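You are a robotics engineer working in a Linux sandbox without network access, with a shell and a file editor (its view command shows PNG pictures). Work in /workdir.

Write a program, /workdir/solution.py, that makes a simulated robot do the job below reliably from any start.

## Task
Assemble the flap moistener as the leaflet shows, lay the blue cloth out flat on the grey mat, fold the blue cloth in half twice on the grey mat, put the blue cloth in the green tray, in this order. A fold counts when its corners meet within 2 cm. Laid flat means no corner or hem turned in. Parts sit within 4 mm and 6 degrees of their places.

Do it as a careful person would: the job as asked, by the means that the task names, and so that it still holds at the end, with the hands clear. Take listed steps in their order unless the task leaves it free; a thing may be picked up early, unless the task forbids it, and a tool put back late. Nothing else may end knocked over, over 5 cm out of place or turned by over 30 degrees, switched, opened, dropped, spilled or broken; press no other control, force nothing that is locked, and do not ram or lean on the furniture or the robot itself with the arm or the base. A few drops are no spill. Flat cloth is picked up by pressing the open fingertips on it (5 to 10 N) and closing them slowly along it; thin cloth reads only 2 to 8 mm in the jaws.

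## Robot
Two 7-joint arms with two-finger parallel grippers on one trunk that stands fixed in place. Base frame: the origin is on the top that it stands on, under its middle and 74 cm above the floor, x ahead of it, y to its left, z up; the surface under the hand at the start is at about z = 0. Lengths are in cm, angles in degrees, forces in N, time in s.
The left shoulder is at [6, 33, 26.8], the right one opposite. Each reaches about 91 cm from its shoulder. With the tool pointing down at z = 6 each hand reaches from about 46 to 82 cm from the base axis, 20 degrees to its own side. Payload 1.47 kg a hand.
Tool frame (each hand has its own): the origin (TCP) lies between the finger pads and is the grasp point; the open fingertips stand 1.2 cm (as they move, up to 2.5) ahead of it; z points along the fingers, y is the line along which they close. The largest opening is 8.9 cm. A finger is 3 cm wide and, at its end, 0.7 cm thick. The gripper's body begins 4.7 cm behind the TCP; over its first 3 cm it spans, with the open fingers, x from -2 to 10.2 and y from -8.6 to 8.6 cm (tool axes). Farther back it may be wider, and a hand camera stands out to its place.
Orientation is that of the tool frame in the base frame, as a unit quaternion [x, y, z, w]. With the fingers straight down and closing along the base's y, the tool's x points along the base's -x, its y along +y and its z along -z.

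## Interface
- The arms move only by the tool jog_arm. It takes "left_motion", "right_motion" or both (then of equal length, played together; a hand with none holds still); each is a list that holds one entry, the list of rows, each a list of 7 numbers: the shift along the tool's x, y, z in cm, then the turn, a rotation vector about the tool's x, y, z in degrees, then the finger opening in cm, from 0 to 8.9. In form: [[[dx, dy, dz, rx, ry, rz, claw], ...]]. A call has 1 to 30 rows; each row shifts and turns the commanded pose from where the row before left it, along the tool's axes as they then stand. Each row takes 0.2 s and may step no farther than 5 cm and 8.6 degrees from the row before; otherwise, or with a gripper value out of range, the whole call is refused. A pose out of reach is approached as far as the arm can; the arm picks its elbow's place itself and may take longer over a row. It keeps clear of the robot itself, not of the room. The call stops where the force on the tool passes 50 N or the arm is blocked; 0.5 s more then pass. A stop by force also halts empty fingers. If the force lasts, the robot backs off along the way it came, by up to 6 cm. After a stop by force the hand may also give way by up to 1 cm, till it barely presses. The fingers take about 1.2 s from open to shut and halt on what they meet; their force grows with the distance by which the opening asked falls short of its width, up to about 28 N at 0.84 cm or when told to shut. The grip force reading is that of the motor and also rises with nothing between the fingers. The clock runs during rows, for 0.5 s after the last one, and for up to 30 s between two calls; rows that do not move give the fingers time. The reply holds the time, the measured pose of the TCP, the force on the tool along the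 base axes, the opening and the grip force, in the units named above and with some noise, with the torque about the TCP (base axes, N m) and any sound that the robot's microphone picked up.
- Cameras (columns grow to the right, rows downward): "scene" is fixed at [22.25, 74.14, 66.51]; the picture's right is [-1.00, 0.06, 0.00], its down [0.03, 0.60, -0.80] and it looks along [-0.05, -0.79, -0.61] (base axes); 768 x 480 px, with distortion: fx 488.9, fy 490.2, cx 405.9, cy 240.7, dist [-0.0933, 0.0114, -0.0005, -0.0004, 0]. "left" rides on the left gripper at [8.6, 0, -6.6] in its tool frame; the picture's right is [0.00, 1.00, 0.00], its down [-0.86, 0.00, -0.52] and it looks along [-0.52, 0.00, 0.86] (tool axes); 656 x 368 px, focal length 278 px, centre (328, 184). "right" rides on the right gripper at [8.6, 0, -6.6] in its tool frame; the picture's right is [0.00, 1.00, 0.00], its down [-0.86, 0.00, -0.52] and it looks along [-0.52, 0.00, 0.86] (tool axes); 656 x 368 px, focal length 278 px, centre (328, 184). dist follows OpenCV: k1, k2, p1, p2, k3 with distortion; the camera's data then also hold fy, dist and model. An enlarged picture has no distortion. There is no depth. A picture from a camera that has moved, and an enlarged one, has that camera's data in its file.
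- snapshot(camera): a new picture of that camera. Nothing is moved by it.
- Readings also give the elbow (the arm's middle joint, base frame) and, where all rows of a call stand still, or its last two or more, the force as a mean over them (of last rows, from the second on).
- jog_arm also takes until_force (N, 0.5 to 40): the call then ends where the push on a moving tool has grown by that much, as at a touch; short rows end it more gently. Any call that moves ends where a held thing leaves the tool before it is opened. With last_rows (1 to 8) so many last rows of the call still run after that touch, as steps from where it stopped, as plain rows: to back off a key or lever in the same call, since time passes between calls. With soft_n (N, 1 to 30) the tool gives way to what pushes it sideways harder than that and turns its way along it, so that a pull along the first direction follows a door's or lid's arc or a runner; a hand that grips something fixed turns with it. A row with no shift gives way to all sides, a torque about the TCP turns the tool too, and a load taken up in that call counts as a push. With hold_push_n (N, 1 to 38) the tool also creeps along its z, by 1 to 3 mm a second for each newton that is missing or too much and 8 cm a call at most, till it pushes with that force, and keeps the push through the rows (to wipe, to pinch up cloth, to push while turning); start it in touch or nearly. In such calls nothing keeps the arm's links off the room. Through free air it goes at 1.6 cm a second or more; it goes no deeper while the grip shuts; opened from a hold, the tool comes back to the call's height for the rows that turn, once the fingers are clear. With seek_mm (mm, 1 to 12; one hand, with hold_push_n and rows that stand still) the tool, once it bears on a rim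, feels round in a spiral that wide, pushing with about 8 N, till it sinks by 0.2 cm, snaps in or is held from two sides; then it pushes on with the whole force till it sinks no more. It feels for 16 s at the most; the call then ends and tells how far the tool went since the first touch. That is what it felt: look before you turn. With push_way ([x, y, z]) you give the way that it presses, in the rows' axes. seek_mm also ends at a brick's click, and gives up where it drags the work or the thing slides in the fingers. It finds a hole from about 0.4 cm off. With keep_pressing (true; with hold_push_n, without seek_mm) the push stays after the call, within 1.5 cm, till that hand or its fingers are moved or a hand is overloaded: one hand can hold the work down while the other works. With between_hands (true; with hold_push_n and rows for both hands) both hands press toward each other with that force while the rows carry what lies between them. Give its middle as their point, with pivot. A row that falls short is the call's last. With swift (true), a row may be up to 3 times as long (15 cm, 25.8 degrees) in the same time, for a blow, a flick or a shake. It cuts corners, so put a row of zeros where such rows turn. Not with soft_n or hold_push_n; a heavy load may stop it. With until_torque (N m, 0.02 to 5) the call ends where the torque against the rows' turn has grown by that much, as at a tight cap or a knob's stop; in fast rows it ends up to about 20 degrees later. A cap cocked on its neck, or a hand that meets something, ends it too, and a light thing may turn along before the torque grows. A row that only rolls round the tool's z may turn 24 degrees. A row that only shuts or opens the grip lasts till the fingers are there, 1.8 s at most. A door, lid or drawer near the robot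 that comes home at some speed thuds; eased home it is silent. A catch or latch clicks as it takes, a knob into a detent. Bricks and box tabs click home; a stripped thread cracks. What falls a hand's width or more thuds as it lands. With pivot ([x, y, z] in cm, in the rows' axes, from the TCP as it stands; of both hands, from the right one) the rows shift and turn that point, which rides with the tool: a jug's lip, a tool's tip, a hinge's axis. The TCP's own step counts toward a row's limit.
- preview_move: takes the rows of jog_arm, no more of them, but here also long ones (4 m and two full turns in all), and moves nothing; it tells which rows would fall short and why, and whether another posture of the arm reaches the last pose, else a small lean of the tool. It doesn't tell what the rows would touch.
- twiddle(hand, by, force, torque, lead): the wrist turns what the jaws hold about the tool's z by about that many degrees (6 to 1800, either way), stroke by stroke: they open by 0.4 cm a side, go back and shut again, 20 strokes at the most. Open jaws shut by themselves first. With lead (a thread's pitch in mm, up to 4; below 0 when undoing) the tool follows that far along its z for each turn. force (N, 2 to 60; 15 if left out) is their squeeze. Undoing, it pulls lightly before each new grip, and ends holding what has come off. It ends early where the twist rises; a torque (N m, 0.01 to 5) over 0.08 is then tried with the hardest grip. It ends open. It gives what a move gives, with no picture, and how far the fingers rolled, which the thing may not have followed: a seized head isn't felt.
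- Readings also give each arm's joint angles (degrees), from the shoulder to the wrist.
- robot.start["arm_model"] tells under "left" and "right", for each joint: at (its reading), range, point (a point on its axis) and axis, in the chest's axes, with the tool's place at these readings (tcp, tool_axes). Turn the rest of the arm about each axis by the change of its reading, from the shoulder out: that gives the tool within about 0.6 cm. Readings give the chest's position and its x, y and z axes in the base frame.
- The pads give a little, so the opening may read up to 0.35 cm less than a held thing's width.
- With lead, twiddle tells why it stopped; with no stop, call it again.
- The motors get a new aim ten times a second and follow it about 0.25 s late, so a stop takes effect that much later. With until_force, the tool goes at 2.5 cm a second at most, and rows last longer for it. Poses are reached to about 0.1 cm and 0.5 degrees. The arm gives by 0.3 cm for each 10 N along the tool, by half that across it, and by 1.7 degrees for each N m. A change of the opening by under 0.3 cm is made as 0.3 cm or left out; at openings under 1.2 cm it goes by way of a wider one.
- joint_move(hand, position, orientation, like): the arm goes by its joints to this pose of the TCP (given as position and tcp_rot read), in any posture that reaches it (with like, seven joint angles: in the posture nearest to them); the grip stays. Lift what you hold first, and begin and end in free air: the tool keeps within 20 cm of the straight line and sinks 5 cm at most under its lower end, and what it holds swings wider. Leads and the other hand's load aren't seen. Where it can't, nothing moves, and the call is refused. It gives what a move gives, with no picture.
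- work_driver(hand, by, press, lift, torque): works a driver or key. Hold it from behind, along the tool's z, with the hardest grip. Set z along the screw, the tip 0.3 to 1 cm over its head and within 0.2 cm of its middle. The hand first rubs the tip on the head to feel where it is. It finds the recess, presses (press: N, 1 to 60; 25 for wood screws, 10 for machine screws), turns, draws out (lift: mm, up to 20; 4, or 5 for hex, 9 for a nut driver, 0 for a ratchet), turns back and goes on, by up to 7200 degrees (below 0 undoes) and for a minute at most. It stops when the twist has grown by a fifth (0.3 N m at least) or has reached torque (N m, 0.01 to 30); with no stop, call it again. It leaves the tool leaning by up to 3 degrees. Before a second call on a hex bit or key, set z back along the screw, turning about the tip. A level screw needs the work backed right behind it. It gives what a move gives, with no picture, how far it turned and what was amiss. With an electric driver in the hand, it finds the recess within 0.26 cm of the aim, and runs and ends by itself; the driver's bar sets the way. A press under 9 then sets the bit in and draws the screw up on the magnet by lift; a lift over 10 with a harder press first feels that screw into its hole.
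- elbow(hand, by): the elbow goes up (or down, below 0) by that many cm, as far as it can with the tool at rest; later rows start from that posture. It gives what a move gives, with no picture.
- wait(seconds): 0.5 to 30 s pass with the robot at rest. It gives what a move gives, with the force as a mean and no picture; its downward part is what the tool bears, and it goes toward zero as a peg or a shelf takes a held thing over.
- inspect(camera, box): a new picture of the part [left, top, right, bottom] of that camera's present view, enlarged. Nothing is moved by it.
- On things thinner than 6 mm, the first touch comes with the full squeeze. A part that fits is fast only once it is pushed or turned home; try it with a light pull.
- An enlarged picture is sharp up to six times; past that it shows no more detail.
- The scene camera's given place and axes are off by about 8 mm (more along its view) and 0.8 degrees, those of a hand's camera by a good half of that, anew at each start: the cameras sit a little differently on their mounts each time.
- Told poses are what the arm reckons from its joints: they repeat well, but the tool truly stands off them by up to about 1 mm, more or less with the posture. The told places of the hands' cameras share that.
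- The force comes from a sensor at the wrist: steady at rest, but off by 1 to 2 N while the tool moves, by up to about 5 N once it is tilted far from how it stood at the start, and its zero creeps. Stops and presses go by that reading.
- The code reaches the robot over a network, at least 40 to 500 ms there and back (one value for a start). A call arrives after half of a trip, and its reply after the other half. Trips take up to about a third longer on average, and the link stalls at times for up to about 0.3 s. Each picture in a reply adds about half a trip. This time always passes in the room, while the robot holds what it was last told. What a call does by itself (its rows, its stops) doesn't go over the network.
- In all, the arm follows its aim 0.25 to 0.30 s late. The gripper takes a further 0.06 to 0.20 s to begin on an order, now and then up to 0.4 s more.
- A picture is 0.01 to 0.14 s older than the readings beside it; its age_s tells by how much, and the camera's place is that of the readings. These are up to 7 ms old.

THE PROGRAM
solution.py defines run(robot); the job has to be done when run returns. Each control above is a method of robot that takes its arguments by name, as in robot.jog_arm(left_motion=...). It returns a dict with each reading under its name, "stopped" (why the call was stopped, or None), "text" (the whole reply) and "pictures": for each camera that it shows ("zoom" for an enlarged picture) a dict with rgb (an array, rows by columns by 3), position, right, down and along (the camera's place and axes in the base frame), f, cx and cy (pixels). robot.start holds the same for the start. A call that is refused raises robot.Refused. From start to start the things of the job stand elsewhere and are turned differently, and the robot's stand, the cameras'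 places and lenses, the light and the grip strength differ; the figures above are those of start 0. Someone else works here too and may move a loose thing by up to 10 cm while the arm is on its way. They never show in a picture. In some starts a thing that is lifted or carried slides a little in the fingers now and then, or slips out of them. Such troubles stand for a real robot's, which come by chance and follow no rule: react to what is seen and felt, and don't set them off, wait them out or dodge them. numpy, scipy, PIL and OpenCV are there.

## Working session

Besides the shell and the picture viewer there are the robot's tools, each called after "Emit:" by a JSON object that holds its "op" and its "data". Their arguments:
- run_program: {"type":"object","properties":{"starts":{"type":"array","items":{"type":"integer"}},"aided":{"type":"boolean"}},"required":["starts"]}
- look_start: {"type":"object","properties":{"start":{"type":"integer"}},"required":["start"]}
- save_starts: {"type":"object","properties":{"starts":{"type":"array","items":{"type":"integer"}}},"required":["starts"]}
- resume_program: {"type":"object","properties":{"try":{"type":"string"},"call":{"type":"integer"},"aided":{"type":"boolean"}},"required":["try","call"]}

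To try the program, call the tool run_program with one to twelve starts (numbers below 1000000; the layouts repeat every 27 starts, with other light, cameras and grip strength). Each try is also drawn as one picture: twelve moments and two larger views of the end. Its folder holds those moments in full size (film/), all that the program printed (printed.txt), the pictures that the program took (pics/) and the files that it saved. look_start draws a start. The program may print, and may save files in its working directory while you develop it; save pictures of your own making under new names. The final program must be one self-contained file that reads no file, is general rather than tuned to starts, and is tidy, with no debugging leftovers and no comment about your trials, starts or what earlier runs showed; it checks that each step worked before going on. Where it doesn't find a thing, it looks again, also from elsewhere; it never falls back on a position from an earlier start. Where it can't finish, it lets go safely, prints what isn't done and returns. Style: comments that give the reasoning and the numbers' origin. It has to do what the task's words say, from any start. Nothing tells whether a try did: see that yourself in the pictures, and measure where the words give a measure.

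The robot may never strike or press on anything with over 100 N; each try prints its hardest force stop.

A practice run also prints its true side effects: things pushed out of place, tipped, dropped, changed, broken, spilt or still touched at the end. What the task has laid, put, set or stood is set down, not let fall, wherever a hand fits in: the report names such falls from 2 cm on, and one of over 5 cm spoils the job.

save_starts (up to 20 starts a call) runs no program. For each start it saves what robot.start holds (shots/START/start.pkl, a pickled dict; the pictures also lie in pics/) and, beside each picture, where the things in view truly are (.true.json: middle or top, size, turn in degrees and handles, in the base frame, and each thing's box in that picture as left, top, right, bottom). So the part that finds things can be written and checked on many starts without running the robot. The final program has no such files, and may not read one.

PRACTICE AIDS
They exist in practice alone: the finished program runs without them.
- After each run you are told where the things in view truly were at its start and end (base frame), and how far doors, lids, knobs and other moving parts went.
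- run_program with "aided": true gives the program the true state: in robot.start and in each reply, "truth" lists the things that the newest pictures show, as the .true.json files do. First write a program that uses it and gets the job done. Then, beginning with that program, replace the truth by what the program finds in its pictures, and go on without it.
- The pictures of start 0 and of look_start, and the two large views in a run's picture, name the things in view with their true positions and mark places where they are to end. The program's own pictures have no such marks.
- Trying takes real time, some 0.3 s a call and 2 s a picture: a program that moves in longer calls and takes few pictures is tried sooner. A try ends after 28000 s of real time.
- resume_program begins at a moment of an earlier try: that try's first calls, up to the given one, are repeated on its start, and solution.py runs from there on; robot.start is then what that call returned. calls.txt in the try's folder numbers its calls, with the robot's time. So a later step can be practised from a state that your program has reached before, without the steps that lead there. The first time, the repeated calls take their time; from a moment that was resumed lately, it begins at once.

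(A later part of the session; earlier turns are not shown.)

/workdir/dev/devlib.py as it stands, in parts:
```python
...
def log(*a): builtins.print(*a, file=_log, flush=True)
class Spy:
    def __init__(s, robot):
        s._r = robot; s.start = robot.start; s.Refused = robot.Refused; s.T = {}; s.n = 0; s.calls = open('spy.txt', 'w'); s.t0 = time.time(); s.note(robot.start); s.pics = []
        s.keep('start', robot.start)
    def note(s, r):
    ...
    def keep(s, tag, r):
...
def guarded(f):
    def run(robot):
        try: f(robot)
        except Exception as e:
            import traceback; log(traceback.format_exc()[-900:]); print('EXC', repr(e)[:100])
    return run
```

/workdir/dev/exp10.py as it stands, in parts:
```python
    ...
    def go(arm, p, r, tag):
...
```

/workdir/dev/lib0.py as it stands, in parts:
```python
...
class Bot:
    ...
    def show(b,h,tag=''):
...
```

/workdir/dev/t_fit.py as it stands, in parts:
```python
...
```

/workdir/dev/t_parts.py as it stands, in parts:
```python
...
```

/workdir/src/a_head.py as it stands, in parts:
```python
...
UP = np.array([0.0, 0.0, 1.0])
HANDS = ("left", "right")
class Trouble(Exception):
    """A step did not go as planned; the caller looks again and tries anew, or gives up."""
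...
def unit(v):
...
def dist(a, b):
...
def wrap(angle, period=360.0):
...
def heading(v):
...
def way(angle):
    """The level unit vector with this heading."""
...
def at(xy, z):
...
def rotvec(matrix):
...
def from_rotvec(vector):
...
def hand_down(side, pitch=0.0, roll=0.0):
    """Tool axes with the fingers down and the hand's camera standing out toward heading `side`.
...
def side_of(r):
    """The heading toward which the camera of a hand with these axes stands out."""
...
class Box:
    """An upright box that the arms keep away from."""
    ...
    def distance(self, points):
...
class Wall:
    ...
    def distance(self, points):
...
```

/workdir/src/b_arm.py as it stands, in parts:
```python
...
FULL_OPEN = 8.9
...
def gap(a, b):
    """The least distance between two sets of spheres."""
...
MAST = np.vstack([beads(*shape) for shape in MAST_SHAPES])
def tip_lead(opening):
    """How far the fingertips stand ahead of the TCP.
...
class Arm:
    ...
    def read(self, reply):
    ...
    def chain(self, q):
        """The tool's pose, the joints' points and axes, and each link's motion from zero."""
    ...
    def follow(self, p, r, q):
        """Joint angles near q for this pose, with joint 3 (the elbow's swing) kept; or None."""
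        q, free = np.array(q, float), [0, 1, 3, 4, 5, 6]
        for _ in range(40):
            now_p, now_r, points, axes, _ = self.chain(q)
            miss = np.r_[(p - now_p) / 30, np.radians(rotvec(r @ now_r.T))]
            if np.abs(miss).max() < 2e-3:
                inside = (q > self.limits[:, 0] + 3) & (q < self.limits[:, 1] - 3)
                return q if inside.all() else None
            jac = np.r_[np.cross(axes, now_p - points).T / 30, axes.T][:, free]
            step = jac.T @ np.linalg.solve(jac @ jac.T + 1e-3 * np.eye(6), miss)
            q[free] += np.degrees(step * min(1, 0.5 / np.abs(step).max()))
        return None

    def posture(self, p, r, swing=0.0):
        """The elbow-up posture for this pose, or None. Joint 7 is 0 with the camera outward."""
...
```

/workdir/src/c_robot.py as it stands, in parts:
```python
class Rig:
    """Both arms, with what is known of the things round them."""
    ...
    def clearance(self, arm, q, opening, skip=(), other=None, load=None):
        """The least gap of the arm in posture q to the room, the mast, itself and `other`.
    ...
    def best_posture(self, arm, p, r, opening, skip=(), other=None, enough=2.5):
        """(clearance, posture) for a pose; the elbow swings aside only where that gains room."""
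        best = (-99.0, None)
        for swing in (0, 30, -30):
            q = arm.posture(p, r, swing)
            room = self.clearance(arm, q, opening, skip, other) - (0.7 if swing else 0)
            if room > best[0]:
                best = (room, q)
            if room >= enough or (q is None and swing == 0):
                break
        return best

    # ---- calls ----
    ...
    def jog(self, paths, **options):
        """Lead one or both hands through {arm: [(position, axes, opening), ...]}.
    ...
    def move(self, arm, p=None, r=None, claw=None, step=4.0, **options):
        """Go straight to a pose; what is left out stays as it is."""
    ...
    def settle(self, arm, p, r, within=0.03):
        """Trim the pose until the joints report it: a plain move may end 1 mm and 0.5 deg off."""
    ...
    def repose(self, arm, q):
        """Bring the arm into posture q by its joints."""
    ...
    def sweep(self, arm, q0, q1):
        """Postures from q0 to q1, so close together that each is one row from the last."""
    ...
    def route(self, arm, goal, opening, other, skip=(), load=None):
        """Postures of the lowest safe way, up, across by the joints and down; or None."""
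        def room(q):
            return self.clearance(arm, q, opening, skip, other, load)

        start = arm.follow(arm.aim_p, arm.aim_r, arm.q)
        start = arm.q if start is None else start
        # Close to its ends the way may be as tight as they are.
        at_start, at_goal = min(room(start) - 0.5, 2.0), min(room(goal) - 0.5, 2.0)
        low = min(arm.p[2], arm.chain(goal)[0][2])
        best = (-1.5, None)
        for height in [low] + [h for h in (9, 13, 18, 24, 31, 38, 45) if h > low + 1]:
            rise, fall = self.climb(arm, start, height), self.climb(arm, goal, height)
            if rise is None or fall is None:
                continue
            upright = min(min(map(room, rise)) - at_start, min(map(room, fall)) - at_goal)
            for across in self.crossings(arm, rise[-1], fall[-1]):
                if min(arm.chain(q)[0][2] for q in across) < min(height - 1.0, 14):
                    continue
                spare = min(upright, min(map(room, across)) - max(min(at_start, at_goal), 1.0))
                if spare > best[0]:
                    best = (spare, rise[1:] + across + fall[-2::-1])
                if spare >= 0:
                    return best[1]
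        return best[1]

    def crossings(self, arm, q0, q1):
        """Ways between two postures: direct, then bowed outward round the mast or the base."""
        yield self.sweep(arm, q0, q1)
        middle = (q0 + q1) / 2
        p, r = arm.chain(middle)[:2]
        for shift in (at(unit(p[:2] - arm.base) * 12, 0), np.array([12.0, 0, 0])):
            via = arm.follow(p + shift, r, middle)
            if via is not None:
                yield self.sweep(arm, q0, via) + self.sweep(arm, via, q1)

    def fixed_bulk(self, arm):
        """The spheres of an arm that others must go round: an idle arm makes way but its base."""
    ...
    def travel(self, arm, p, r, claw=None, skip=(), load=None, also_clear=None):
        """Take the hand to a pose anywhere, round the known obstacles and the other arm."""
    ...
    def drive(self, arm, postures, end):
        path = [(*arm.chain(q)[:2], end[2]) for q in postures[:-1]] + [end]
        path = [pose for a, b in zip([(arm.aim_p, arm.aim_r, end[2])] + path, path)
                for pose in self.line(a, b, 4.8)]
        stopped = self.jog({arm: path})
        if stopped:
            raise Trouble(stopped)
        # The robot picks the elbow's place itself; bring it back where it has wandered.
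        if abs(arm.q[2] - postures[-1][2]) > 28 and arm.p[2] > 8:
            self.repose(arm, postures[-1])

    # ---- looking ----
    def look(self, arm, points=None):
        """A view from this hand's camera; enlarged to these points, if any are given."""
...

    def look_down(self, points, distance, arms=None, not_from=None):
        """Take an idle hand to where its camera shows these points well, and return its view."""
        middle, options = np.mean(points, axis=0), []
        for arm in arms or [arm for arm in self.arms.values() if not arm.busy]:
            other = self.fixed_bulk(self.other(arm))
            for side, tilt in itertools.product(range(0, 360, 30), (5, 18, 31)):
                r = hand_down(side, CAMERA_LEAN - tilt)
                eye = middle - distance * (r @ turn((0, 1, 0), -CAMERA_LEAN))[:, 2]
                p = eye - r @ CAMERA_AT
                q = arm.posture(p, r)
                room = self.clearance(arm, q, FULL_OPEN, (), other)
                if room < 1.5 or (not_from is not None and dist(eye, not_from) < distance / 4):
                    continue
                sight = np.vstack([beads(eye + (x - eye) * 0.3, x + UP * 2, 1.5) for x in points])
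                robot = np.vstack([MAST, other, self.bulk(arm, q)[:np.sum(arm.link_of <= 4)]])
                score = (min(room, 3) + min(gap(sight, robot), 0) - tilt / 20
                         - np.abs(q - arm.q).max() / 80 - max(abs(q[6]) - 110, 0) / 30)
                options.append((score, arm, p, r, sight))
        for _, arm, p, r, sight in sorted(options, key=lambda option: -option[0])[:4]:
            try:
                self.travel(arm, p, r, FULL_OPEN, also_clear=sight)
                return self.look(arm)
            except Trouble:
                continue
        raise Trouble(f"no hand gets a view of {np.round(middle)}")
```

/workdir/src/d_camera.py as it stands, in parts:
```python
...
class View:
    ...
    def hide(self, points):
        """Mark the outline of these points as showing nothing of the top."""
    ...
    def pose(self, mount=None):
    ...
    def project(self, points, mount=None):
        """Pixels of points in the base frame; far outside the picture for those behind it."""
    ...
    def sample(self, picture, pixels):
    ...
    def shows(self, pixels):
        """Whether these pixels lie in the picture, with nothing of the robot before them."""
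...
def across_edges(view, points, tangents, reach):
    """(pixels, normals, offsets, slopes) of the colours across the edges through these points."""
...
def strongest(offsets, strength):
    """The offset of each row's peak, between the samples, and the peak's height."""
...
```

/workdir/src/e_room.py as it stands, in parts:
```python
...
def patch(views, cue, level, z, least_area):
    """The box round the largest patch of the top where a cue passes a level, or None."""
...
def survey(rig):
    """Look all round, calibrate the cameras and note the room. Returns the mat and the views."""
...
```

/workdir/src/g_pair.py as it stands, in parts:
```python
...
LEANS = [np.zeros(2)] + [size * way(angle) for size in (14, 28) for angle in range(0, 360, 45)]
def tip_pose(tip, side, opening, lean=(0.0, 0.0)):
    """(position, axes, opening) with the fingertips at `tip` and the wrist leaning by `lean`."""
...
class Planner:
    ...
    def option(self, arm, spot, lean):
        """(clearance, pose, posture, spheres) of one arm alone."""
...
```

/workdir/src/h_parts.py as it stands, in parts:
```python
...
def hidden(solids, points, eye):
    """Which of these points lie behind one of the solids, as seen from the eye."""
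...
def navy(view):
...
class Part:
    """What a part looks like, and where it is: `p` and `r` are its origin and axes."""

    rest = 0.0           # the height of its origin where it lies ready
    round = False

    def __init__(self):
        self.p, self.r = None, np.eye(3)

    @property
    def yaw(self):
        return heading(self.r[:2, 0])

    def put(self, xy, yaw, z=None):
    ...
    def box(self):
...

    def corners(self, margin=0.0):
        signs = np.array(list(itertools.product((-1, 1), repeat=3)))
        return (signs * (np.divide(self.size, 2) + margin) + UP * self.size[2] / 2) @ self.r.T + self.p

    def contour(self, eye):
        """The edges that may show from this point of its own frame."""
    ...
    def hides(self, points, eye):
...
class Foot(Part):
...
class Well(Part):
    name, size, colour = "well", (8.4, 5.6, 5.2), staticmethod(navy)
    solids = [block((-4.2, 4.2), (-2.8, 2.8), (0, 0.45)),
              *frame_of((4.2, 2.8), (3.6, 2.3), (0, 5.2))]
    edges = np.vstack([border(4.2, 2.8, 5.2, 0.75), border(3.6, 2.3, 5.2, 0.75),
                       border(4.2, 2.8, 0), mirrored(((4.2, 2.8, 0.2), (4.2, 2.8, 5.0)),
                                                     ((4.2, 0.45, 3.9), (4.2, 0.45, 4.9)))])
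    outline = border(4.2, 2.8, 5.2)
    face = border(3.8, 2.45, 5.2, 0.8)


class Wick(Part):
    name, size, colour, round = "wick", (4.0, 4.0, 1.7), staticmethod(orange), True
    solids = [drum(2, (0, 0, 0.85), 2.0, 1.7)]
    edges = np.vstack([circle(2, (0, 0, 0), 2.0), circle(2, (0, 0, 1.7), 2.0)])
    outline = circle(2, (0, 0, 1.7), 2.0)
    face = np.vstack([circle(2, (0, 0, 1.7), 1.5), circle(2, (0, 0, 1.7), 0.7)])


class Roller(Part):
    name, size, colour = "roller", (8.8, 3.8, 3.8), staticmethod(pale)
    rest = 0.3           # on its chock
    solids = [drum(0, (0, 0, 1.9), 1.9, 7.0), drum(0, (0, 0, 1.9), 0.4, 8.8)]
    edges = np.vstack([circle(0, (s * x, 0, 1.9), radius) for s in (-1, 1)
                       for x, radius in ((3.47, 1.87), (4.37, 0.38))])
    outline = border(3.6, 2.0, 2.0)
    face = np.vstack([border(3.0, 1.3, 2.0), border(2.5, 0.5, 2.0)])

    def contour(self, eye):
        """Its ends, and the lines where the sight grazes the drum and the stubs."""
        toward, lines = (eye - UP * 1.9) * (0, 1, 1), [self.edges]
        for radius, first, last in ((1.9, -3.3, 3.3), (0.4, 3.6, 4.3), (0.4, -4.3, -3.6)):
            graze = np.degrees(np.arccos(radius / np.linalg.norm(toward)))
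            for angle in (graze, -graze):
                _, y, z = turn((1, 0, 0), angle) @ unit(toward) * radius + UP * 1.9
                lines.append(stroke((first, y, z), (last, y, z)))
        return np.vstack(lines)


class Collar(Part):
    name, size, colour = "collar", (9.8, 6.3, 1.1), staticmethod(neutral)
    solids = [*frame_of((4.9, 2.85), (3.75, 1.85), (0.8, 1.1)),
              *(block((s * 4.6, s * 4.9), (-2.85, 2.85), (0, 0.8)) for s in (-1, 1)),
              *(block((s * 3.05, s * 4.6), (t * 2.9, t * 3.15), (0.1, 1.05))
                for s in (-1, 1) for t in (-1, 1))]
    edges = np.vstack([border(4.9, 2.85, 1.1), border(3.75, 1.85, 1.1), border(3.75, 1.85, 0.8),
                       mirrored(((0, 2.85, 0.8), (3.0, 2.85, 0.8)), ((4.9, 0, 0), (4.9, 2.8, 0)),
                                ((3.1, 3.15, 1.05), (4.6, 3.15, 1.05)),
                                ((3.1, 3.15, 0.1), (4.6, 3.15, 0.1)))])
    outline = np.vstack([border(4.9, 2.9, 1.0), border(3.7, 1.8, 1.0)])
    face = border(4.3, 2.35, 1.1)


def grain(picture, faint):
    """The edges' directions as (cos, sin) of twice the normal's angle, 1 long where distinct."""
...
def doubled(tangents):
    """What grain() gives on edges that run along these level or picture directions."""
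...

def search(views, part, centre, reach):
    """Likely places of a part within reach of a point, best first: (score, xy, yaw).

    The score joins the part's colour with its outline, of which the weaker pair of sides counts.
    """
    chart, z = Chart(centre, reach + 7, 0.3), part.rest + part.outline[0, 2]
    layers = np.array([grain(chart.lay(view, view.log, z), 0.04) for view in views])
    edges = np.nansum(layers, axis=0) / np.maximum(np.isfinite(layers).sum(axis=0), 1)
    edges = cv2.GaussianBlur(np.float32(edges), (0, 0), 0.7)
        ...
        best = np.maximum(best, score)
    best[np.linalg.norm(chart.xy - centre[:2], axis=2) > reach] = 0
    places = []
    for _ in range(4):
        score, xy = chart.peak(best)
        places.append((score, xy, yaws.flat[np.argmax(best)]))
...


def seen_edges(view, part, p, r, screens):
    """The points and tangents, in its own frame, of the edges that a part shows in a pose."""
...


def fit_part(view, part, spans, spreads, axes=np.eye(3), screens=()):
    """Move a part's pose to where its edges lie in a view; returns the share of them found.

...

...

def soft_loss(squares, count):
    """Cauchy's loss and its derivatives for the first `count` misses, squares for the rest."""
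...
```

```bash
cd /workdir
python3 - <<'EOF'
s=open('/workdir/src/h_parts.py').read()
# several coarse peaks are refined, the best wins
a=s.index('def fit_part'); b=s.index('def soft_loss')
s=s[:a]+'''class Fit:
    """Fits a part's pose to its edges in one view.

    The pose is changed by shifts along and turns about `axes`; `spreads` tell how far each of
    these six is likely to be off. `screens` are other parts that may hide some of it.
    """

    def __init__(self, view, part, spreads, axes=np.eye(3), screens=()):
        self.view, self.part, self.axes, self.screens = view, part, axes, screens
        self.spreads, self.middle, self.r = np.array(spreads), part.middle(), part.r
        self.scale = view.focal / dist(self.middle, view.pose()[0])      # pixels to a centimetre
        self.field = view.free[..., None] * grain(
            cv2.GaussianBlur(view.log, (0, 0), 0.03 * self.scale), 0.4 / self.scale)

    def posed(self, change):
        r = from_rotvec(self.axes @ change[3:]) @ self.r
        return self.middle + self.axes @ change[:3] - r[:, 2] * self.part.size[2] / 2, r

    def edges(self, change):
        """The points and tangents, in its own frame, of the edges that the part shows."""
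        (p, r), eye = self.posed(change), self.view.pose()[0]
        edges = self.part.contour((eye - p) @ r)
        shown = ~hidden(self.part.solids, edges[:, :3], (eye - p) @ r)
        for screen in self.screens:
            shown &= ~screen.hides(edges[:, :3] @ r.T + p, eye)
        return edges[shown, :3], edges[shown, 3:]

    def scan(self, change, spans, step, count):
        """The best few distinct changes on a grid of +-spans round this one."""
        view, soft = self.view, cv2.GaussianBlur(self.field, (0, 0), step * self.scale / 2)
        # A turn of 14 degrees moves the part's ends by about 1 cm.
        steps = np.repeat([step, step * 14], 3)
        marks = [np.arange(-(span // s), span // s + 1) * s for span, s in zip(spans, steps)]
        shifts, changes, scores = np.array(list(itertools.product(*marks[:3]))), [], []
        for swing in itertools.product(*marks[3:]):
            turned = change + np.r_[0, 0, 0, swing]
            (p, r), (points, tangents) = self.posed(turned), self.edges(turned)
            changes.append(turned + np.pad(shifts, ((0, 0), (0, 3))))
            if len(points) == 0:
                scores.append(np.zeros(len(shifts)))
                continue
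            points = points @ r.T + p
            along = view.project(points + 0.05 * tangents @ r.T) - view.project(points)
            values = view.sample(soft, view.project(points + (shifts @ self.axes.T)[:, None]))
            scores.append((values * doubled(along)).sum(axis=2).mean(axis=1))
        changes, scores, best = np.vstack(changes), np.concatenate(scores), []
        while len(best) < count and scores.max() > -1:
            best.append(changes[np.argmax(scores)])
            scores[np.abs((changes - best[-1]) / steps).max(axis=1) < 2.5] = -1
        return best

    def refine(self, change):
        """(share of the edges found, change) after drawing the edges onto those in the view."""
        view, share = self.view, 0.0
        for reach in (0.12, 0.08, 0.06):
            (p, r), (points, tangents) = self.posed(change), self.edges(change)
            if len(points) < 10:
                return 0.0, change
            pixels, across, offsets, slopes = across_edges(
                view, points @ r.T + p, tangents @ r.T, max(round(reach * self.scale), 2))
            shift, height = strongest(offsets, np.linalg.norm(slopes, axis=2))
            found, shown = pixels + shift[:, None] * across, view.shows(pixels)
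            weight = np.clip(height / 0.15, 0, 1) * shown

            def misses(change):
                p, r = self.posed(change)
                off = ((view.project(points @ r.T + p) - found) * across).sum(axis=1)
                return np.r_[weight * off / self.scale / 0.025, change / self.spreads]

            fit = optimize.least_squares(misses, change, loss=lambda z: soft_loss(z, len(points)))
            change, near = fit.x, np.abs(fit.fun[:len(points)]) < 1.6 * weight
            share = np.sum(near & (weight > 0.4)) / max(shown.sum(), len(points) / 4, 20)
        return float(share), change

    def adopt(self, spans):
        """Search within +-spans and give the part the pose found; False if it is not there.

        A true fit finds 0.7 to 1 of the edges, a false one seldom more than 0.4.
        """
        close = np.sign(spans) * np.repeat([0.25, 3], 3)
        self.share, change = max((self.refine(self.scan(rough, close, 0.07, 1)[0])
                                  for rough in self.scan(np.zeros(6), spans, 0.2, 3)),
                                 key=lambda fitted: fitted[0])
        if self.share > 0.56:
            self.part.p, self.part.r = self.posed(change)
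        return self.share > 0.56


'''+s[b:]
a=s.index('def seen_edges'); b=s.index('class Fit:')
s=s[:a]+s[b:]
s=s.replace('''    def corners(self, margin=0.0):
        signs = np.array(list(itertools.product((-1, 1), repeat=3)))
        return (signs * (np.divide(self.size, 2) + margin) + UP * self.size[2] / 2) @ self.r.T + self.p
''','''    def middle(self):
        return self.p + self.r[:, 2] * self.size[2] / 2

    def corners(self, margin=0.0):
        signs = np.array(list(itertools.product((-1, 1), repeat=3)))
        return self.middle() + signs * (np.divide(self.size, 2) + margin) @ self.r.T

    def hull(self):
        """Points whose outline in a picture covers the part."""
        return self.edges[:, :3] * (1.03, 1.04, 1) @ self.r.T + self.p
''')
s=s.replace('''    """What a part looks like, and where it is: `p` and `r` are its origin and axes."""

    rest = 0.0           # the height of its origin where it lies ready
    round = False
''','''    """What a part looks like, how it is handled, and where it is (origin `p`, axes `r`).

    The jaws take it across `width`, with the fingertips `grip` over its origin. In its place
    its origin stands `seat` over that of the part that bears it, and it passes that part's top
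    at `entry`. The fingers may have to leave it up to `short` over its place.
    """

    rest = 0.0           # the height of its origin where it lies ready
    round = False
    short = 0.0
    spare = 1.6          # how much wider than the part the jaws open
    pitches = (0, 12, -12, 24, -24)
''')
s=s.replace('''staticmethod(navy)
''','''staticmethod(navy)
    width, grip, seat, entry = 5.6, 2.0, 1.0, 1.6
''')
s=s.replace('''staticmethod(orange), True
''','''staticmethod(orange), True
    # The fingers fit into the well only lengthwise, nearly upright and with 0.2 cm to spare.
    width, grip, seat, entry, pitches = 4.0, 0.8, 0.45, 5.2, (0, 6, -6)
''')
s=s.replace('''    rest = 0.3           # on its chock
''','''    rest = 0.3           # on its chock
    # The fingertips meet the well's rim when the stubs have just entered the notches.
    width, grip, seat, entry, short = 3.8, 1.85, 2.35, 5.2, 1.1
    pitches = (0, 10, -10)
''')
s=s.replace('''staticmethod(neutral)
''','''staticmethod(neutral)
    # It is held by its thin plate; the fingertips below that meet the well's rim first.
    width, grip, seat, entry, short = 5.7, 0.4, 4.4, 6.15, 0.45
    pitches = (0, 8, -8)
''')
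s=s.replace('''def search(views, part, centre, reach):
    """Likely places of a part within reach of a point, best first: (score, xy, yaw).
''','''def search(views, part, centre, reach, taken=()):
    """Likely places of a part within reach of a point, best first: (score, xy, yaw).
''').replace('''    best[np.linalg.norm(chart.xy - centre[:2], axis=2) > reach] = 0
''','''    best[np.linalg.norm(chart.xy - centre[:2], axis=2) > reach] = 0
    for other in taken:
        best[np.linalg.norm(chart.xy - other.p[:2], axis=2) < 3] = 0
''')
open('/workdir/src/h_parts.py','w').write(s)

s=open('/workdir/src/b_arm.py').read()
s=s.replace("inside = (q > self.limits[:, 0] + 3) & (q < self.limits[:, 1] - 3)","inside = (q > self.limits[:, 0] + 3) & (q < self.limits[:, 1] - 1.5)")
open('/workdir/src/b_arm.py','w').write(s)
s=open('/workdir/src/c_robot.py').read()
s=s.replace('''        for swing in (0, 30, -30):
            q = arm.posture(p, r, swing)
            room = self.clearance(arm, q, opening, skip, other) - (0.7 if swing else 0)
            if room > best[0]:
                best = (room, q)
            if room >= enough or (q is None and swing == 0):
                break
        return best
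''','''        for swing in (0, 30, -30, 55, -55):
            q = arm.posture(p, r, swing)
            room = self.clearance(arm, q, opening, skip, other)
            room = min(room, enough) - abs(swing) / 40 if swing else room
            if room > best[0]:
                best = (room, q)
            if best[0] >= enough - abs(swing) / 40 or (q is None and dist(p[:2], arm.base) > 30):
                break
        return best
''')
s=s.replace('''        if abs(arm.q[2] - postures[-1][2]) > 28 and arm.p[2] > 8:
            self.repose(arm, postures[-1])
''','''        if abs(arm.q[2] - postures[-1][2]) > 28 and arm.p[2] > 12 and not arm.busy:
            try:
                self.repose(arm, postures[-1])
            except Trouble:
                pass
''')
s=s.replace('''        yield self.sweep(arm, q0, q1)
        middle = (q0 + q1) / 2
        p, r = arm.chain(middle)[:2]
        for shift in (at(unit(p[:2] - arm.base) * 12, 0), np.array([12.0, 0, 0])):
            via = arm.follow(p + shift, r, middle)
''','''        middle = (q0 + q1) / 2
        p, r = arm.chain(middle)[:2]
        p[2] = max(p[2], min(arm.chain(q)[0][2] for q in (q0, q1)))
        out = at(unit(p[:2] - arm.base), 0)
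        for shift in (0 * out, 6 * out, -6 * out, 12 * out, np.array([12.0, 0, 0])):
            via = arm.follow(p + shift, r, middle)
''')
s=s.replace("for height in [low] + [h for h in (9, 13, 18, 24, 31, 38, 45) if h > low + 1]:","for height in [low] + [h for h in (7, 9, 11, 14, 18, 24, 31, 38, 45) if h > low + 1]:")
open('/workdir/src/c_robot.py','w').write(s)
EOF
cat > src/i_assemble.py <<'EOF'
# ---------------------------------------------------------------------------------------------
# Assembling the moistener
# ---------------------------------------------------------------------------------------------

HOVER = 6.5      # from this far over a grasp the hand's camera has the part in mid picture
LYING = (9, 9, 0.2, 0.6, 0.6, 30)      # spreads for a part that lies on the level
ASKEW = (9, 9, 1.0, 8, 8, 30)          # and for one that may have landed on something


def grasp_pose(part, origin, side, pitch):
    """The tool's pose with the jaws shut on a part whose origin is there."""
    r = hand_down(side, pitch)
    return origin + UP * part.grip - r[:, 2] * tip_lead(part.width), r


def sides_for(part, yaw):
    """The headings of the camera with which a hand holds a part in line with this yaw."""
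    return (yaw + 90, yaw - 90) if part.round else (yaw, yaw + 180)


class Assembly:
    """The leaflet's steps: the well on the foot, then wick, roller and collar on the well."""

    def __init__(self, rig, mat, views):
        self.rig, self.mat = rig, mat
        self.foot, self.well, self.wick, self.roller, self.collar = self.parts = (
            Foot(), Well(), Wick(), Roller(), Collar())
        self.built, known = [self.foot], []
        for part in (self.foot, self.well, self.wick, self.collar, self.roller):
            part.put(*search(views, part, (28, 0), 70, known)[0][1:])
            known.append(part)
        self.note()

    def note(self):
        self.rig.obstacles.update({part.name: part.box() for part in self.parts})

    def others(self, part):
        return [other for other in self.parts if other is not part]

    def bearer(self, part):
        return self.foot if part is self.well else self.well

    # ---- finding ----

    def sight(self, arm, part, spans, spreads=LYING, view=None):
        """Correct a part's pose from where the hand is; False if it is not there."""
        view = view or self.rig.look(arm, part.corners(spans[0]))
        spans = (*spans[:5], 0 if part.round else spans[5])
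        screens = [other for other in self.others(part) if dist(other.p, part.p) < 15]
        found = Fit(view, part, spreads, screens=screens).adopt(spans)
        self.note()
        return found

    def examine(self, part, spans, spreads=LYING):
        """Like sight(), with whichever idle hand gets the best view."""
        view = self.rig.look_down(part.corners(1.0), 25, enlarge=True)
        return self.sight(None, part, spans, spreads, view)

    def hunt(self, part):
        """Find a part that is not where it was: round that place first, then all over the top."""
        last, views, tried = at(part.p, 0), [], []
        taken = [other for other in self.others(part) if other not in self.built]
        rounds = [[last], [last], [last + at(22 * way(a), 0) for a in (0, 90, 180, 270)]]
        for spots, reach in zip(rounds, (16, 25, 50)):
            for spot in spots:
                try:
                    views.append(self.rig.look_down(
                        Box(spot, 0, 16, 16, 1).corners()[::2], 45,
                        not_from=views[-1].pose()[0] if views else None))
                except Trouble:
                    continue
            for score, xy, yaw in search(views, part, last, reach, taken)[:3] if views else ():
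                if score < 0.12 or any(dist(xy, other) < 1.5 for other in tried):
                    continue
                tried.append(xy)
                part.put(xy, yaw, part.seat + self.bearer(part).p[2] if part is self.well
                         and part in self.built else None)
                try:
                    if self.examine(part, (2, 2, 0, 0, 0, 18), ASKEW):
                        return
                except Trouble:
                    continue
            part.put(last, part.yaw)
        raise Trouble(f"the {part.name} is not to be found")

    def hunt_base(self):
        """Find the foot, with what stands on it, after it has been moved."""
        if not self.examine(self.foot, (2, 2, 0, 0, 0, 18)):
            self.hunt(self.foot)
        for part in self.built[1:]:
            part.put(self.foot.p, self.foot.yaw, self.seat_of(part)[2])
        self.note()

    def seat_of(self, part):
        return self.bearer(part).p + UP * part.seat

    # ---- choosing a hand ----

    def room(self, arm, part, origin, side, pitch, skip):
        """The clearance for taking or leaving a part there, and for hovering over that place."""
        (p, r), least = grasp_pose(part, origin, side, pitch), 2.5
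        other = self.rig.fixed_bulk(self.rig.other(arm))
        for rise in (0, HOVER):
            room, q = self.rig.best_posture(arm, p + UP * rise, r, part.width + part.spare, skip,
                                            other)
            if q is None:
                return room
            least = min(least, room)
        return least - max(abs(q[6]) - 110, 0) / 40

    def placings(self, arm, part, pitch, seat, yaw):
        """(clearance, side) of the better way round for this hand to put a part in its place."""
        skip = [other.name for other in (part, *self.built, self.well)]
        return max((self.room(arm, part, seat, side, pitch, skip)
                    - abs(wrap(side - side_of(arm.r))) / 900 * arm.busy, side)
                   for side in sides_for(part, yaw))

    def takings(self, part):
        """{(arm, pitch): (clearance, side)} for the ways to take a part where it lies."""
        sides = range(0, 360, 30) if part.round else (part.yaw, part.yaw + 180)
        skip = [part.name] + [other.name for other in self.built if dist(other.p, part.p) < 7]
        return {(arm, pitch): max((self.room(arm, part, part.p, side, pitch, skip)
                                   - abs(pitch) / 30, side) for side in sides)
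                for arm in self.rig.arms.values() for pitch in part.pitches}

    def best_way(self, part, takings, seat, yaw):
        """(clearance, arm, side, pitch) of the best way to take a part and put it in place."""
        best = (-99.0, None, 0, 0)
        for (arm, pitch), (room, side) in sorted(takings.items(), key=lambda item: -item[1][0]):
            if room > best[0]:
                room = min(room, self.placings(arm, part, pitch, seat, yaw)[0] - abs(pitch) / 30)
                best = max(best, (room, arm, side, pitch), key=lambda way_: way_[0])
        return best

    # ---- the foot ----

    def make_room(self):
        """Slide the foot a little where it lies too close to the robot for the hands to work."""
        foot, rest = self.foot, self.parts[1:]
        takings = {part: self.takings(part) for part in rest}
        limits = {part: min(max(takings[part].values())[0], 1.3) for part in rest}

        def lack(xy):
            """How much less room the hands have at a foot there than they have anyway."""
            return max(limits[part] - self.best_way(
                part, takings[part], at(xy, part.seat + (part is not self.well)), foot.yaw)[0]
                for part in rest)

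        for _ in range(3):
            now = lack(foot.p)
            if now < 0.5:
                return
            slides = []
            for wall, aside in itertools.product(range(0, 360, 90), (0, 25, -25)):
                for length in (3, 6, 9, 13):
                    end = foot.p[:2] + length * way(foot.yaw + wall + aside)
                    lane = self.lane(end)
                    if lane < -0.5:
                        break
                    # The cloth will need the middle of the mat.
                    cost = (max(lack(end), 0) + length / 30 + abs(aside) / 100 + max(1 - lane, 0)
                            + max(25 - dist(end, self.mat[:2]), 0) / 6)
                    slides.append((cost, wall, end))
            for cost, wall, end in sorted(slides, key=lambda slide: slide[0])[:6]:
                if cost < now and self.slide(foot.yaw + wall, 3.3 if wall % 180 == 0 else 1.9, end):
                    break
            else:
                return
            self.hunt_base()

    def lane(self, end):
        """The least gap to other things that the foot has at the end and midway of a slide."""
        foot = self.foot
        rim = Foot.outline[::3, :3] @ foot.r.T
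        points = np.vstack([rim + at(foot.p[:2] + (end - foot.p[:2]) * s, 0) for s in (0.5, 1)])
        robot = np.vstack([MAST[:1]] + [arm.shape[:1] for arm in self.rig.arms.values()])
        return min(gap(np.c_[points, np.ones(len(points))], robot),
                   *(thing.distance(points).min() for name, thing in self.rig.obstacles.items()
                     if name != foot.name))

    def slide(self, toward, reach, end):
        """Draw the foot to `end` with shut fingertips in its pocket; False if no hand can."""
        rig, foot = self.rig, self.foot
        start = at(foot.p[:2] + way(toward) * reach, 1.0)
        shift = at(end - foot.p[:2] + way(toward) * 0.3, 0)
        options = []
        for arm, side, lean in itertools.product(rig.arms.values(), (90, -90), LEANS):
            p, r, _ = tip_pose(start, toward + side, 0, lean)
            other = rig.fixed_bulk(rig.other(arm))
            room = min(rig.best_posture(arm, p + step, r, 0, [foot.name], other)[0]
                       for step in (0 * UP, 4 * UP, shift))
            options.append((min(room, 2) - np.linalg.norm(lean) / 30, arm, p, r))
        room, arm, p, r = max(options, key=lambda option: option[0])
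        if room < -1:
            return False
        rig.travel(arm, p + 4 * UP, r, 0, [foot.name])
        rig.move(arm, p + 1.2 * UP)
        rig.move(arm, p - 0.3 * UP, step=0.15, until_force=2.5)
        if arm.p[2] - p[2] < 0.95:
            rig.move(arm, arm.aim_p + 0.1 * UP)
            rig.move(arm, arm.aim_p + shift, step=0.5, until_force=18)
            foot.p = foot.p + at(arm.p - p, 0) - at(way(toward) * 0.3, 0)
        rig.move(arm, arm.aim_p - at(way(toward) * 0.4, 0))
        rig.move(arm, arm.aim_p + 6 * UP)
        return True

    # ---- taking and placing ----

    def take(self, part):
        """Pick a part up; returns the arm and its pitch."""
        rig = self.rig
        for _ in range(3):
            room, arm, side, pitch = self.best_way(part, self.takings(part), self.seat_of(part),
                                                   self.bearer(part).yaw)
            if room < -1.5:
                raise Trouble(f"no hand can take the {part.name} to its place")
            p, r = grasp_pose(part, part.p, side, pitch)
            rig.travel(arm, p + HOVER * UP, r, part.width + part.spare)
            before, yaw = part.p, part.yaw
            if not self.sight(arm, part, (2, 2, 0, 0, 0, 18), LYING if part.p[2] < 0.5 else ASKEW):
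                self.hunt(part)
            elif dist(before, part.p) < 1.2 and (part.round or abs(wrap(yaw - part.yaw)) < 10):
                break
        else:
            raise Trouble(f"the {part.name} does not stay put")
        p, r = grasp_pose(part, part.p, side + (0 if part.round else wrap(part.yaw - yaw)), pitch)
        rig.move(arm, p + UP * (part.size[2] - part.grip + 1.0), r)
        if rig.move(arm, p, step=0.4, until_force=4):
            raise Trouble(f"the fingers met something beside the {part.name}")
        rig.settle(arm, p, r, 0.08)
        # Asking for 1 cm less than the width gives the full squeeze.
        rig.move(arm, claw=part.width - 1.0)
        if not -0.6 < arm.opening - part.width < 0.35:
            raise Trouble(f"the jaws did not shut on the {part.name}")
        arm.busy, self.held = True, (arm.r.T @ (part.p - arm.p), arm.r.T @ part.r)
        if rig.move(arm, p + 2.2 * UP, step=1.1):
            raise Trouble(f"the {part.name} slipped")
        return arm, pitch

    def follow_hand(self, arm, part):
        part.p, part.r = arm.p + arm.r @ self.held[0], arm.r @ self.held[1]

    def carry(self, arm, part, origin, side, pitch):
        """Bring the held part's origin to a place, as low over the top as the things allow."""
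        self.follow_hand(arm, part)
        load = np.c_[(part.hull()[::4] - arm.p) @ arm.r, np.zeros(len(part.hull()[::4]))]
        self.rig.travel(arm, *grasp_pose(part, origin, side, pitch), skip=[part.name], load=load)

    def see_held(self, arm, part):
        """Measure how the part sits in the fingers now: it may have slid or turned in them."""
        self.follow_hand(arm, part)
        view = self.rig.look(arm, part.corners(0.7))
        if not Fit(view, part, (3, 0.1, 0.6, 0.7, 12, 0.7), arm.r).adopt((1.4, 0, 1.0, 0, 20, 0)):
            raise Trouble(f"the {part.name} is not seen in the fingers")
        self.held = (arm.r.T @ (part.p - arm.p), arm.r.T @ part.r)

    def aim(self, arm, part, origin, yaw):
        """The tool's pose that has the held part level, in line with this yaw and its origin there."""
        along = part.r[:, 0]
        if part.round:
            along = np.cross(np.cross(part.r[:, 2], arm.r[:, 1]), part.r[:, 2])
        top = np.cross(along, np.cross(UP, along)) if part is self.roller else part.r[:, 2]
        want = at(way(heading(along) + wrap(yaw - heading(along), 180)), 0)
        swing = Rotation.align_vectors([want, UP], [unit(along), unit(top)])[0].as_matrix()
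        half = part.size[2] / 2
        return origin + UP * half + swing @ (arm.p - part.middle()), swing @ arm.r

    def place(self, arm, part, pitch):
        """Set the held part into its place and let go."""
        rig, bearer = self.rig, self.bearer(part)
        for attempt in range(5):
            room, side = self.placings(arm, part, pitch, self.seat_of(part), bearer.yaw)
            if room < -1.5:
                raise Trouble(f"this hand cannot put the {part.name} in its place")
            # Held a little high and back, the part leaves its place open to the camera.
            self.carry(arm, part, at(bearer.p[:2] - way(side) * (1.5 if room > 1.5 else 0),
                                     bearer.p[2] + part.entry + 2.5), side, pitch)
            self.see_held(arm, part)
            view = rig.look(arm, bearer.corners(1.0))
            view.hide(part.hull())
            screens = [other for other in self.built if other is not bearer]
            if not Fit(view, bearer, LYING, screens=screens).adopt((1.2, 1.2, 0, 0, 0, 9)):
                self.hunt_base()
                continue
            seat = self.seat_of(part)
            p, r = self.aim(arm, part, seat, bearer.yaw)
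            upright = grasp_pose(part, seat, side_of(r), pitch)
            if dist(p, upright[0]) > (0.75 if part.round else 1.6) or np.linalg.norm(
                    rotvec(r.T @ upright[1])) > (9 if part.round else 18):
                raise Trouble(f"the {part.name} has slid too far in the fingers")
            if self.insert(arm, part, p, r):
                part.put(seat, bearer.yaw + wrap(part.yaw - bearer.yaw, 180) * 0, seat[2])
                return
        raise Trouble(f"the {part.name} does not go into its place")

    def insert(self, arm, part, p, r):
        """Lower the held part to its place; there let go and rise. False if it is held up."""
        rig, over = self.rig, p + UP * (part.entry - part.seat + 0.5)
        if rig.move(arm, at(over, arm.aim_p[2]), r, step=1.5) or rig.move(arm, over, step=1.5):
            raise Trouble(f"the {part.name} slipped")
        rig.settle(arm, over, r)
        stopped = rig.move(arm, p + UP * (part.short - 0.15), step=0.15, until_force=5)
        if stopped and "left the tool" in stopped:
            raise Trouble(f"the {part.name} slipped")
        if arm.p[2] - p[2] > part.short + 0.3:
            rig.move(arm, over + 1.5 * UP, step=1.5)
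            return False
        if stopped:
            rig.move(arm, arm.p + 0.05 * UP)
        opening = part.width + (0.3 if part.round else part.spare)
        rig.jog({arm: [(arm.aim_p, arm.aim_r, opening)]})
        arm.busy = False
        rig.move(arm, over + UP * (0.5 - part.grip), step=0.8)
        rig.move(arm, p + UP * (HOVER + 1), claw=part.width + part.spare)
        return True

    def in_place(self, part, arm=None):
        """Look whether a part sits in its place: to 3 mm and 4 degrees, within the task's 4 and 6."""
        bearer = self.bearer(part)
        view = (self.rig.look(arm, bearer.corners(1.0)) if arm else
                self.rig.look_down(bearer.corners(1.0), 25, enlarge=True))
        part.put(bearer.p, bearer.yaw, self.seat_of(part)[2])
        seen = self.sight(arm, part, (1.6, 1.2, 0.8, 0, 0, 12), (9, 9, 0.6, 4, 4, 30), view)
        if not self.sight(arm, bearer, (0.8, 0.8, 0, 0, 0, 6), LYING, view):
            return False
        lean = abs(part.r[2, 0]) if part is self.roller else np.hypot(*part.r[:2, 2])
        return (seen and dist(part.middle(), self.seat_of(part) + UP * part.size[2] / 2) < 0.33
                and lean < np.radians(4)
                and (part.round or abs(wrap(part.yaw - bearer.yaw, 180)) < 4))

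    def let_go(self, part):
        """After trouble: set down whatever is still held, and lift the hands clear."""
        for arm in self.rig.arms.values():
            if arm.busy:
                self.follow_hand(arm, part)
                if arm.opening > part.width - 0.7:
                    self.set_down(arm, part)
                part.put(part.p, part.yaw)
                arm.busy = False
            if arm.p[2] < 13:
                self.rig.move(arm, claw=max(arm.opening, min(arm.opening + 0.3, FULL_OPEN)))
                self.rig.move(arm, at(arm.aim_p, 13), step=2)

    def set_down(self, arm, part):
        """Stand the held part on the nearest free spot of the top and open the jaws."""
        rig, side = self.rig, side_of(arm.r)
        things = [thing for name, thing in rig.obstacles.items() if name != part.name]
        for length, bearing in itertools.product((0, 4, 8, 12, 16, 22), range(0, 360, 30)):
            spot = at(part.p[:2] + length * way(bearing), 0)
            points = part.corners(1.0) - part.p + spot
            if (min(thing.distance(np.vstack([points, spot])).min() for thing in things) > 1.0
                    and self.room(arm, part, spot, side, 0, [part.name]) > 1.0):
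                self.carry(arm, part, spot + 3 * UP, side, 0)
                break
        rig.move(arm, at(arm.aim_p, 2.0), step=0.3, until_force=4)
        self.follow_hand(arm, part)
        rig.move(arm, claw=part.width + part.spare)

    def add(self, part):
        """One step of the leaflet, done anew until the part is seen in its place."""
        for _ in range(7):
            try:
                arm, pitch = self.take(part)
                self.place(arm, part, pitch)
                if self.in_place(part, arm) or self.in_place(part):
                    self.built.append(part)
                    return
            except Trouble as trouble:
                print(f"{part.name}: {trouble}; looking again")
                self.let_go(part)
        raise Trouble(f"the {part.name} is not in its place")

    def build(self):
        self.hunt_base()
        self.make_room()
        for part in self.parts[1:]:
            self.add(part)


EOF
python3 - <<'EOF'
s=open('/workdir/src/c_robot.py').read()
s=s.replace("def look_down(self, points, distance, arms=None, not_from=None):","def look_down(self, points, distance, enlarge=False, not_from=None):")
s=s.replace("for arm in arms or [arm for arm in self.arms.values() if not arm.busy]:","for arm in [arm for arm in self.arms.values() if not arm.busy]:")
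s=s.replace('''                return self.look(arm)
            except''','''                return self.look(arm, points if enlarge else None)
            except''')
open('/workdir/src/c_robot.py','w').write(s)
s=open('/workdir/dev/devlib.py').read()
s+='''
def _wrap(cls, name, show):
    f = getattr(cls, name)
    def g(self, *a, **k):
        t0 = time.process_time(); r = f(self, *a, **k); m = show(self, a, r)
        if m is not None: log(SPY[0].n, name, m, '(%.0fs)' % (time.process_time() - t0) if time.process_time() - t0 > 3 else '')
        return r
    setattr(cls, name, g)
SPY = []
FITS = open('fits.pkl', 'wb')
def _fit(s, a, r):
    p = s.part; pts = s.edges(np.zeros(6))[0] @ p.r.T + p.p; u = s.view.project(pts)
    pickle.dump(dict(n=SPY[0].n, name=p.name, share=s.share, u=u, shown=s.view.shows(u)), FITS); FITS.flush()
    return '%s %.2f %s yaw %.1f tilt %.1f moved %s' % (p.name, s.share, p.p, p.yaw, np.degrees(np.arccos(min(p.r[2, 2], 1))), (p.middle() - s.middle) @ s.axes)
_wrap(Fit, 'adopt', _fit)
_wrap(Assembly, 'take', lambda s, a, r: '%s %s pitch %s open %s' % (a[0].name, r[0].name, r[1], r[0].opening))
_wrap(Assembly, 'insert', lambda s, a, r: '%s %s' % (a[1].name, r))
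_wrap(Assembly, 'in_place', lambda s, a, r: '%s %s %s' % (a[0].name, r, (a[0].p - s.seat_of(a[0])) @ s.bearer(a[0]).r))
_wrap(Assembly, 'slide', lambda s, a, r: '%s %s' % (a, r))
_wrap(Assembly, 'make_room', lambda s, a, r: '')
_wrap(Assembly, 'hunt', lambda s, a, r: a[0].name)
def print(*a): log(SPY[0].n if SPY else '', 'PRINT', *a); builtins.print(*a)
'''
s=s.replace("s.keep('start', robot.start)","s.keep('start', robot.start); SPY.append(s)")
s=s.replace("log(traceback.format_exc()[-900:]); print(","log(traceback.format_exc()[-1200:]); builtins.print(")
open('/workdir/dev/devlib.py','w').write(s)
EOF
cat > dev/exp11.py <<'EOF'
def run(robot):
    robot = Spy(robot); rig = Rig(robot)
    mat, views = survey(rig)
    pickle.dump({h: rig.arms[h].mount for h in HANDS}, open('mounts.pkl', 'wb'))
    rig.obstacles['tray'] = patch(views, greenness, 0.12, 1.1, 200)
    job = Assembly(rig, mat, views)
    def cue(v):
        return navy(v)
    b = patch(views, cue, 0.9, 3.3, 70); rig.obstacles['cloth'] = b; log('cloth', b.centre, b.half)
    job.build()
    builtins.print('built')
EOF
dev/build.sh dev/exp11.py dev/tail.py
```

```text
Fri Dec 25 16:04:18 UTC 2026
```

Emit:
{"op": "run_program", "data": {"starts": [2,14,3], "aided": true}}

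```text
start 2: the program ran to its end; ended at 286 s after 189 calls; force stops 0; side effects: none; picture: runs/018_start2/film.png
truly, at the start (base frame, cm): moistener foot middle [27.2, -5.6, 0.8], turned -102.0 degrees; blue well middle [13.4, -9.4, 2.6], turned -169.0 degrees; felt wick middle [44.9, -14.4, 0.9], turned 135.0 degrees; white roller middle [22.8, -19.8, 2.2], turned 7.0 degrees; steel collar middle [42.2, -2.9, 0.6], turned 50.0 degrees; blue cloth middle [22.9, 27.0, 2.3], its own corners [[18.5, 28.2, 0.1], [20.4, 15.8, 0.2], [19.0, 28.8, 5.5], [19.7, 36.5, 0.1]], 26% lying open; grey mat top [28.3, 24.0, 0.0], turned -90.0 degrees; green tray top [24.9, -39.0, 0.4], turned -96.0 degrees; moistener leaflet middle [62.9, -13.5, 13.3], turned -86.0 degrees; roller chock middle [23.0, -19.8, 0.6], turned -84.0 degrees; green tray middle [24.9, -39.0, 1.1], turned -96.0 degrees
truly, at the end (base frame, cm): moistener foot middle [28.5, -5.6, 0.8], turned -101.0 degrees; blue well middle [28.6, -5.5, 3.6], turned -101.0 degrees; felt wick middle [28.8, -5.6, 2.4], turned 152.0 degrees; white roller middle [28.5, -5.6, 5.2], turned 169.0 degrees; steel collar middle [31.4, -0.8, 3.6], turned 141.0 degrees; blue cloth middle [22.9, 27.0, 2.3], its own corners [[18.5, 28.2, 0.1], [20.4, 15.8, 0.2], [19.0, 28.8, 5.5], [19.7, 36.5, 0.1]], 26% lying open; grey mat top [28.3, 24.0, 0.0], turned -90.0 degrees; green tray top [24.9, -39.0, 0.4], turned -96.0 degrees; roller chock middle [22.9, -19.8, 0.6], turned -84.0 degrees; moistener leaflet middle [62.9, -13.5, 13.3], turned -86.0 degrees; green tray middle [24.9, -39.0, 1.1], turned -96.0 degrees
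wick: the jaws did not shut on the wick; looking again
collar: stopped in row 5 (left hand): the held thing left the tool; the commanded pose is now the measured one; looking again
collar: stopped in row 8 (left hand): the held thing left the tool; the commanded pose is now the measured one; looking again
collar: the collar does not stay put; looking again
collar: the fingers met something beside the collar; looking again
collar: no hand can take the collar to its place; looking again
collar: no hand can take the collar to its place; looking again
collar: no hand can take the collar to its place; looking again
EXC Trouble('the collar is not in its place')

start 14: the program ran to its end; ended at 190 s after 136 calls; force stops 0; side effects: none; picture: runs/018_start14/film.png
truly, at the start (base frame, cm): moistener foot middle [21.6, -11.6, 0.8], turned 76.0 degrees; blue well middle [9.7, -15.9, 2.6], turned -48.0 degrees; felt wick middle [47.6, -2.2, 0.9], turned 162.0 degrees; white roller middle [35.9, -23.3, 2.2], turned 13.0 degrees; steel collar middle [34.4, -10.2, 0.6], turned -97.0 degrees; blue cloth middle [31.3, 22.1, 2.2], its own corners [[26.9, 23.0, 0.2], [28.1, 11.1, 0.2], [27.2, 22.6, 4.8], [26.1, 30.6, 0.1]], 26% lying open; grey mat top [28.3, 19.0, 0.0], turned -90.0 degrees; green tray top [27.9, -44.0, 0.4], turned -93.0 degrees; moistener leaflet middle [63.8, -21.9, 13.3], turned -92.0 degrees; roller chock middle [36.0, -23.2, 0.6], turned -78.0 degrees; green tray middle [27.9, -44.0, 1.1], turned -93.0 degrees; light switch rocker middle [77.3, -56.0, 45.3], turned to 7.0 degrees (shut -7.0, open 7.0)
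truly, at the end (base frame, cm): moistener foot middle [21.6, -11.6, 0.8], turned 76.0 degrees; blue well middle [21.6, -11.7, 3.6], turned -104.0 degrees; felt wick middle [21.9, -11.9, 2.4], turned -153.0 degrees; white roller middle [21.7, -11.7, 5.2], turned 166.0 degrees; steel collar middle [21.6, -11.7, 6.0], turned -104.0 degrees; blue cloth middle [31.3, 22.1, 2.2], its own corners [[26.9, 23.0, 0.2], [28.1, 11.1, 0.2], [27.2, 22.6, 4.8], [26.1, 30.6, 0.1]], 26% lying open; grey mat top [28.3, 19.0, 0.0], turned -90.0 degrees; green tray top [27.9, -44.0, 0.4], turned -93.0 degrees; roller chock middle [36.0, -23.2, 0.6], turned -78.0 degrees; green tray middle [27.9, -44.0, 1.1], turned -93.0 degrees; moistener leaflet middle [63.8, -21.9, 13.3], turned -92.0 degrees
truly, parts that move: light switch rocker turns from -7 (shut) to 7 (open) degrees: 7 at the start, 7 to 7 on the way, 7 at the end
well: the well is not seen in the fingers; looking again
built

start 3: the program ran to its end; ended at 252 s after 167 calls; force stops 0; side effects: none; picture: runs/018_start3/film.png
truly, at the start (base frame, cm): moistener foot middle [19.2, -39.1, 0.8], turned 60.0 degrees; blue well middle [33.7, -48.3, 2.6], turned -84.0 degrees; felt wick middle [53.1, -32.0, 0.9], turned -149.0 degrees; white roller middle [38.5, -33.4, 2.2], turned 46.0 degrees; steel collar middle [44.3, -18.9, 0.6], turned -71.0 degrees; blue cloth middle [13.6, -7.1, 2.3], its own corners [[9.0, -9.0, 0.3], [19.6, -15.6, 0.2], [11.3, -12.6, 4.6], [5.7, -2.5, 0.1]], 22% lying open; green tray top [53.7, -55.8, 0.4], turned -43.0 degrees; moistener leaflet middle [61.0, -8.6, 13.3], turned -52.0 degrees; roller chock middle [38.7, -33.3, 0.6], turned -44.0 degrees
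truly, at the end (base frame, cm): moistener foot middle [24.0, -40.8, 0.8], turned 29.0 degrees; blue well middle [24.0, -40.9, 3.6], turned 29.0 degrees; white roller middle [24.1, -40.9, 5.2], turned 119.0 degrees; steel collar middle [24.1, -40.9, 6.0], turned 29.0 degrees; green tray top [53.7, -55.8, 0.4], turned -43.0 degrees; roller chock middle [39.0, -33.6, 0.6], turned -44.0 degrees; green tray middle [53.7, -55.8, 1.1], turned -43.0 degrees; moistener leaflet middle [61.0, -8.6, 13.3], turned -52.0 degrees
roller: the jaws did not shut on the roller; looking again
roller: the roller slipped; looking again
roller: stopped in row 8 (right hand): the held thing left the tool; the commanded pose is now the measured one; looking again
built
```

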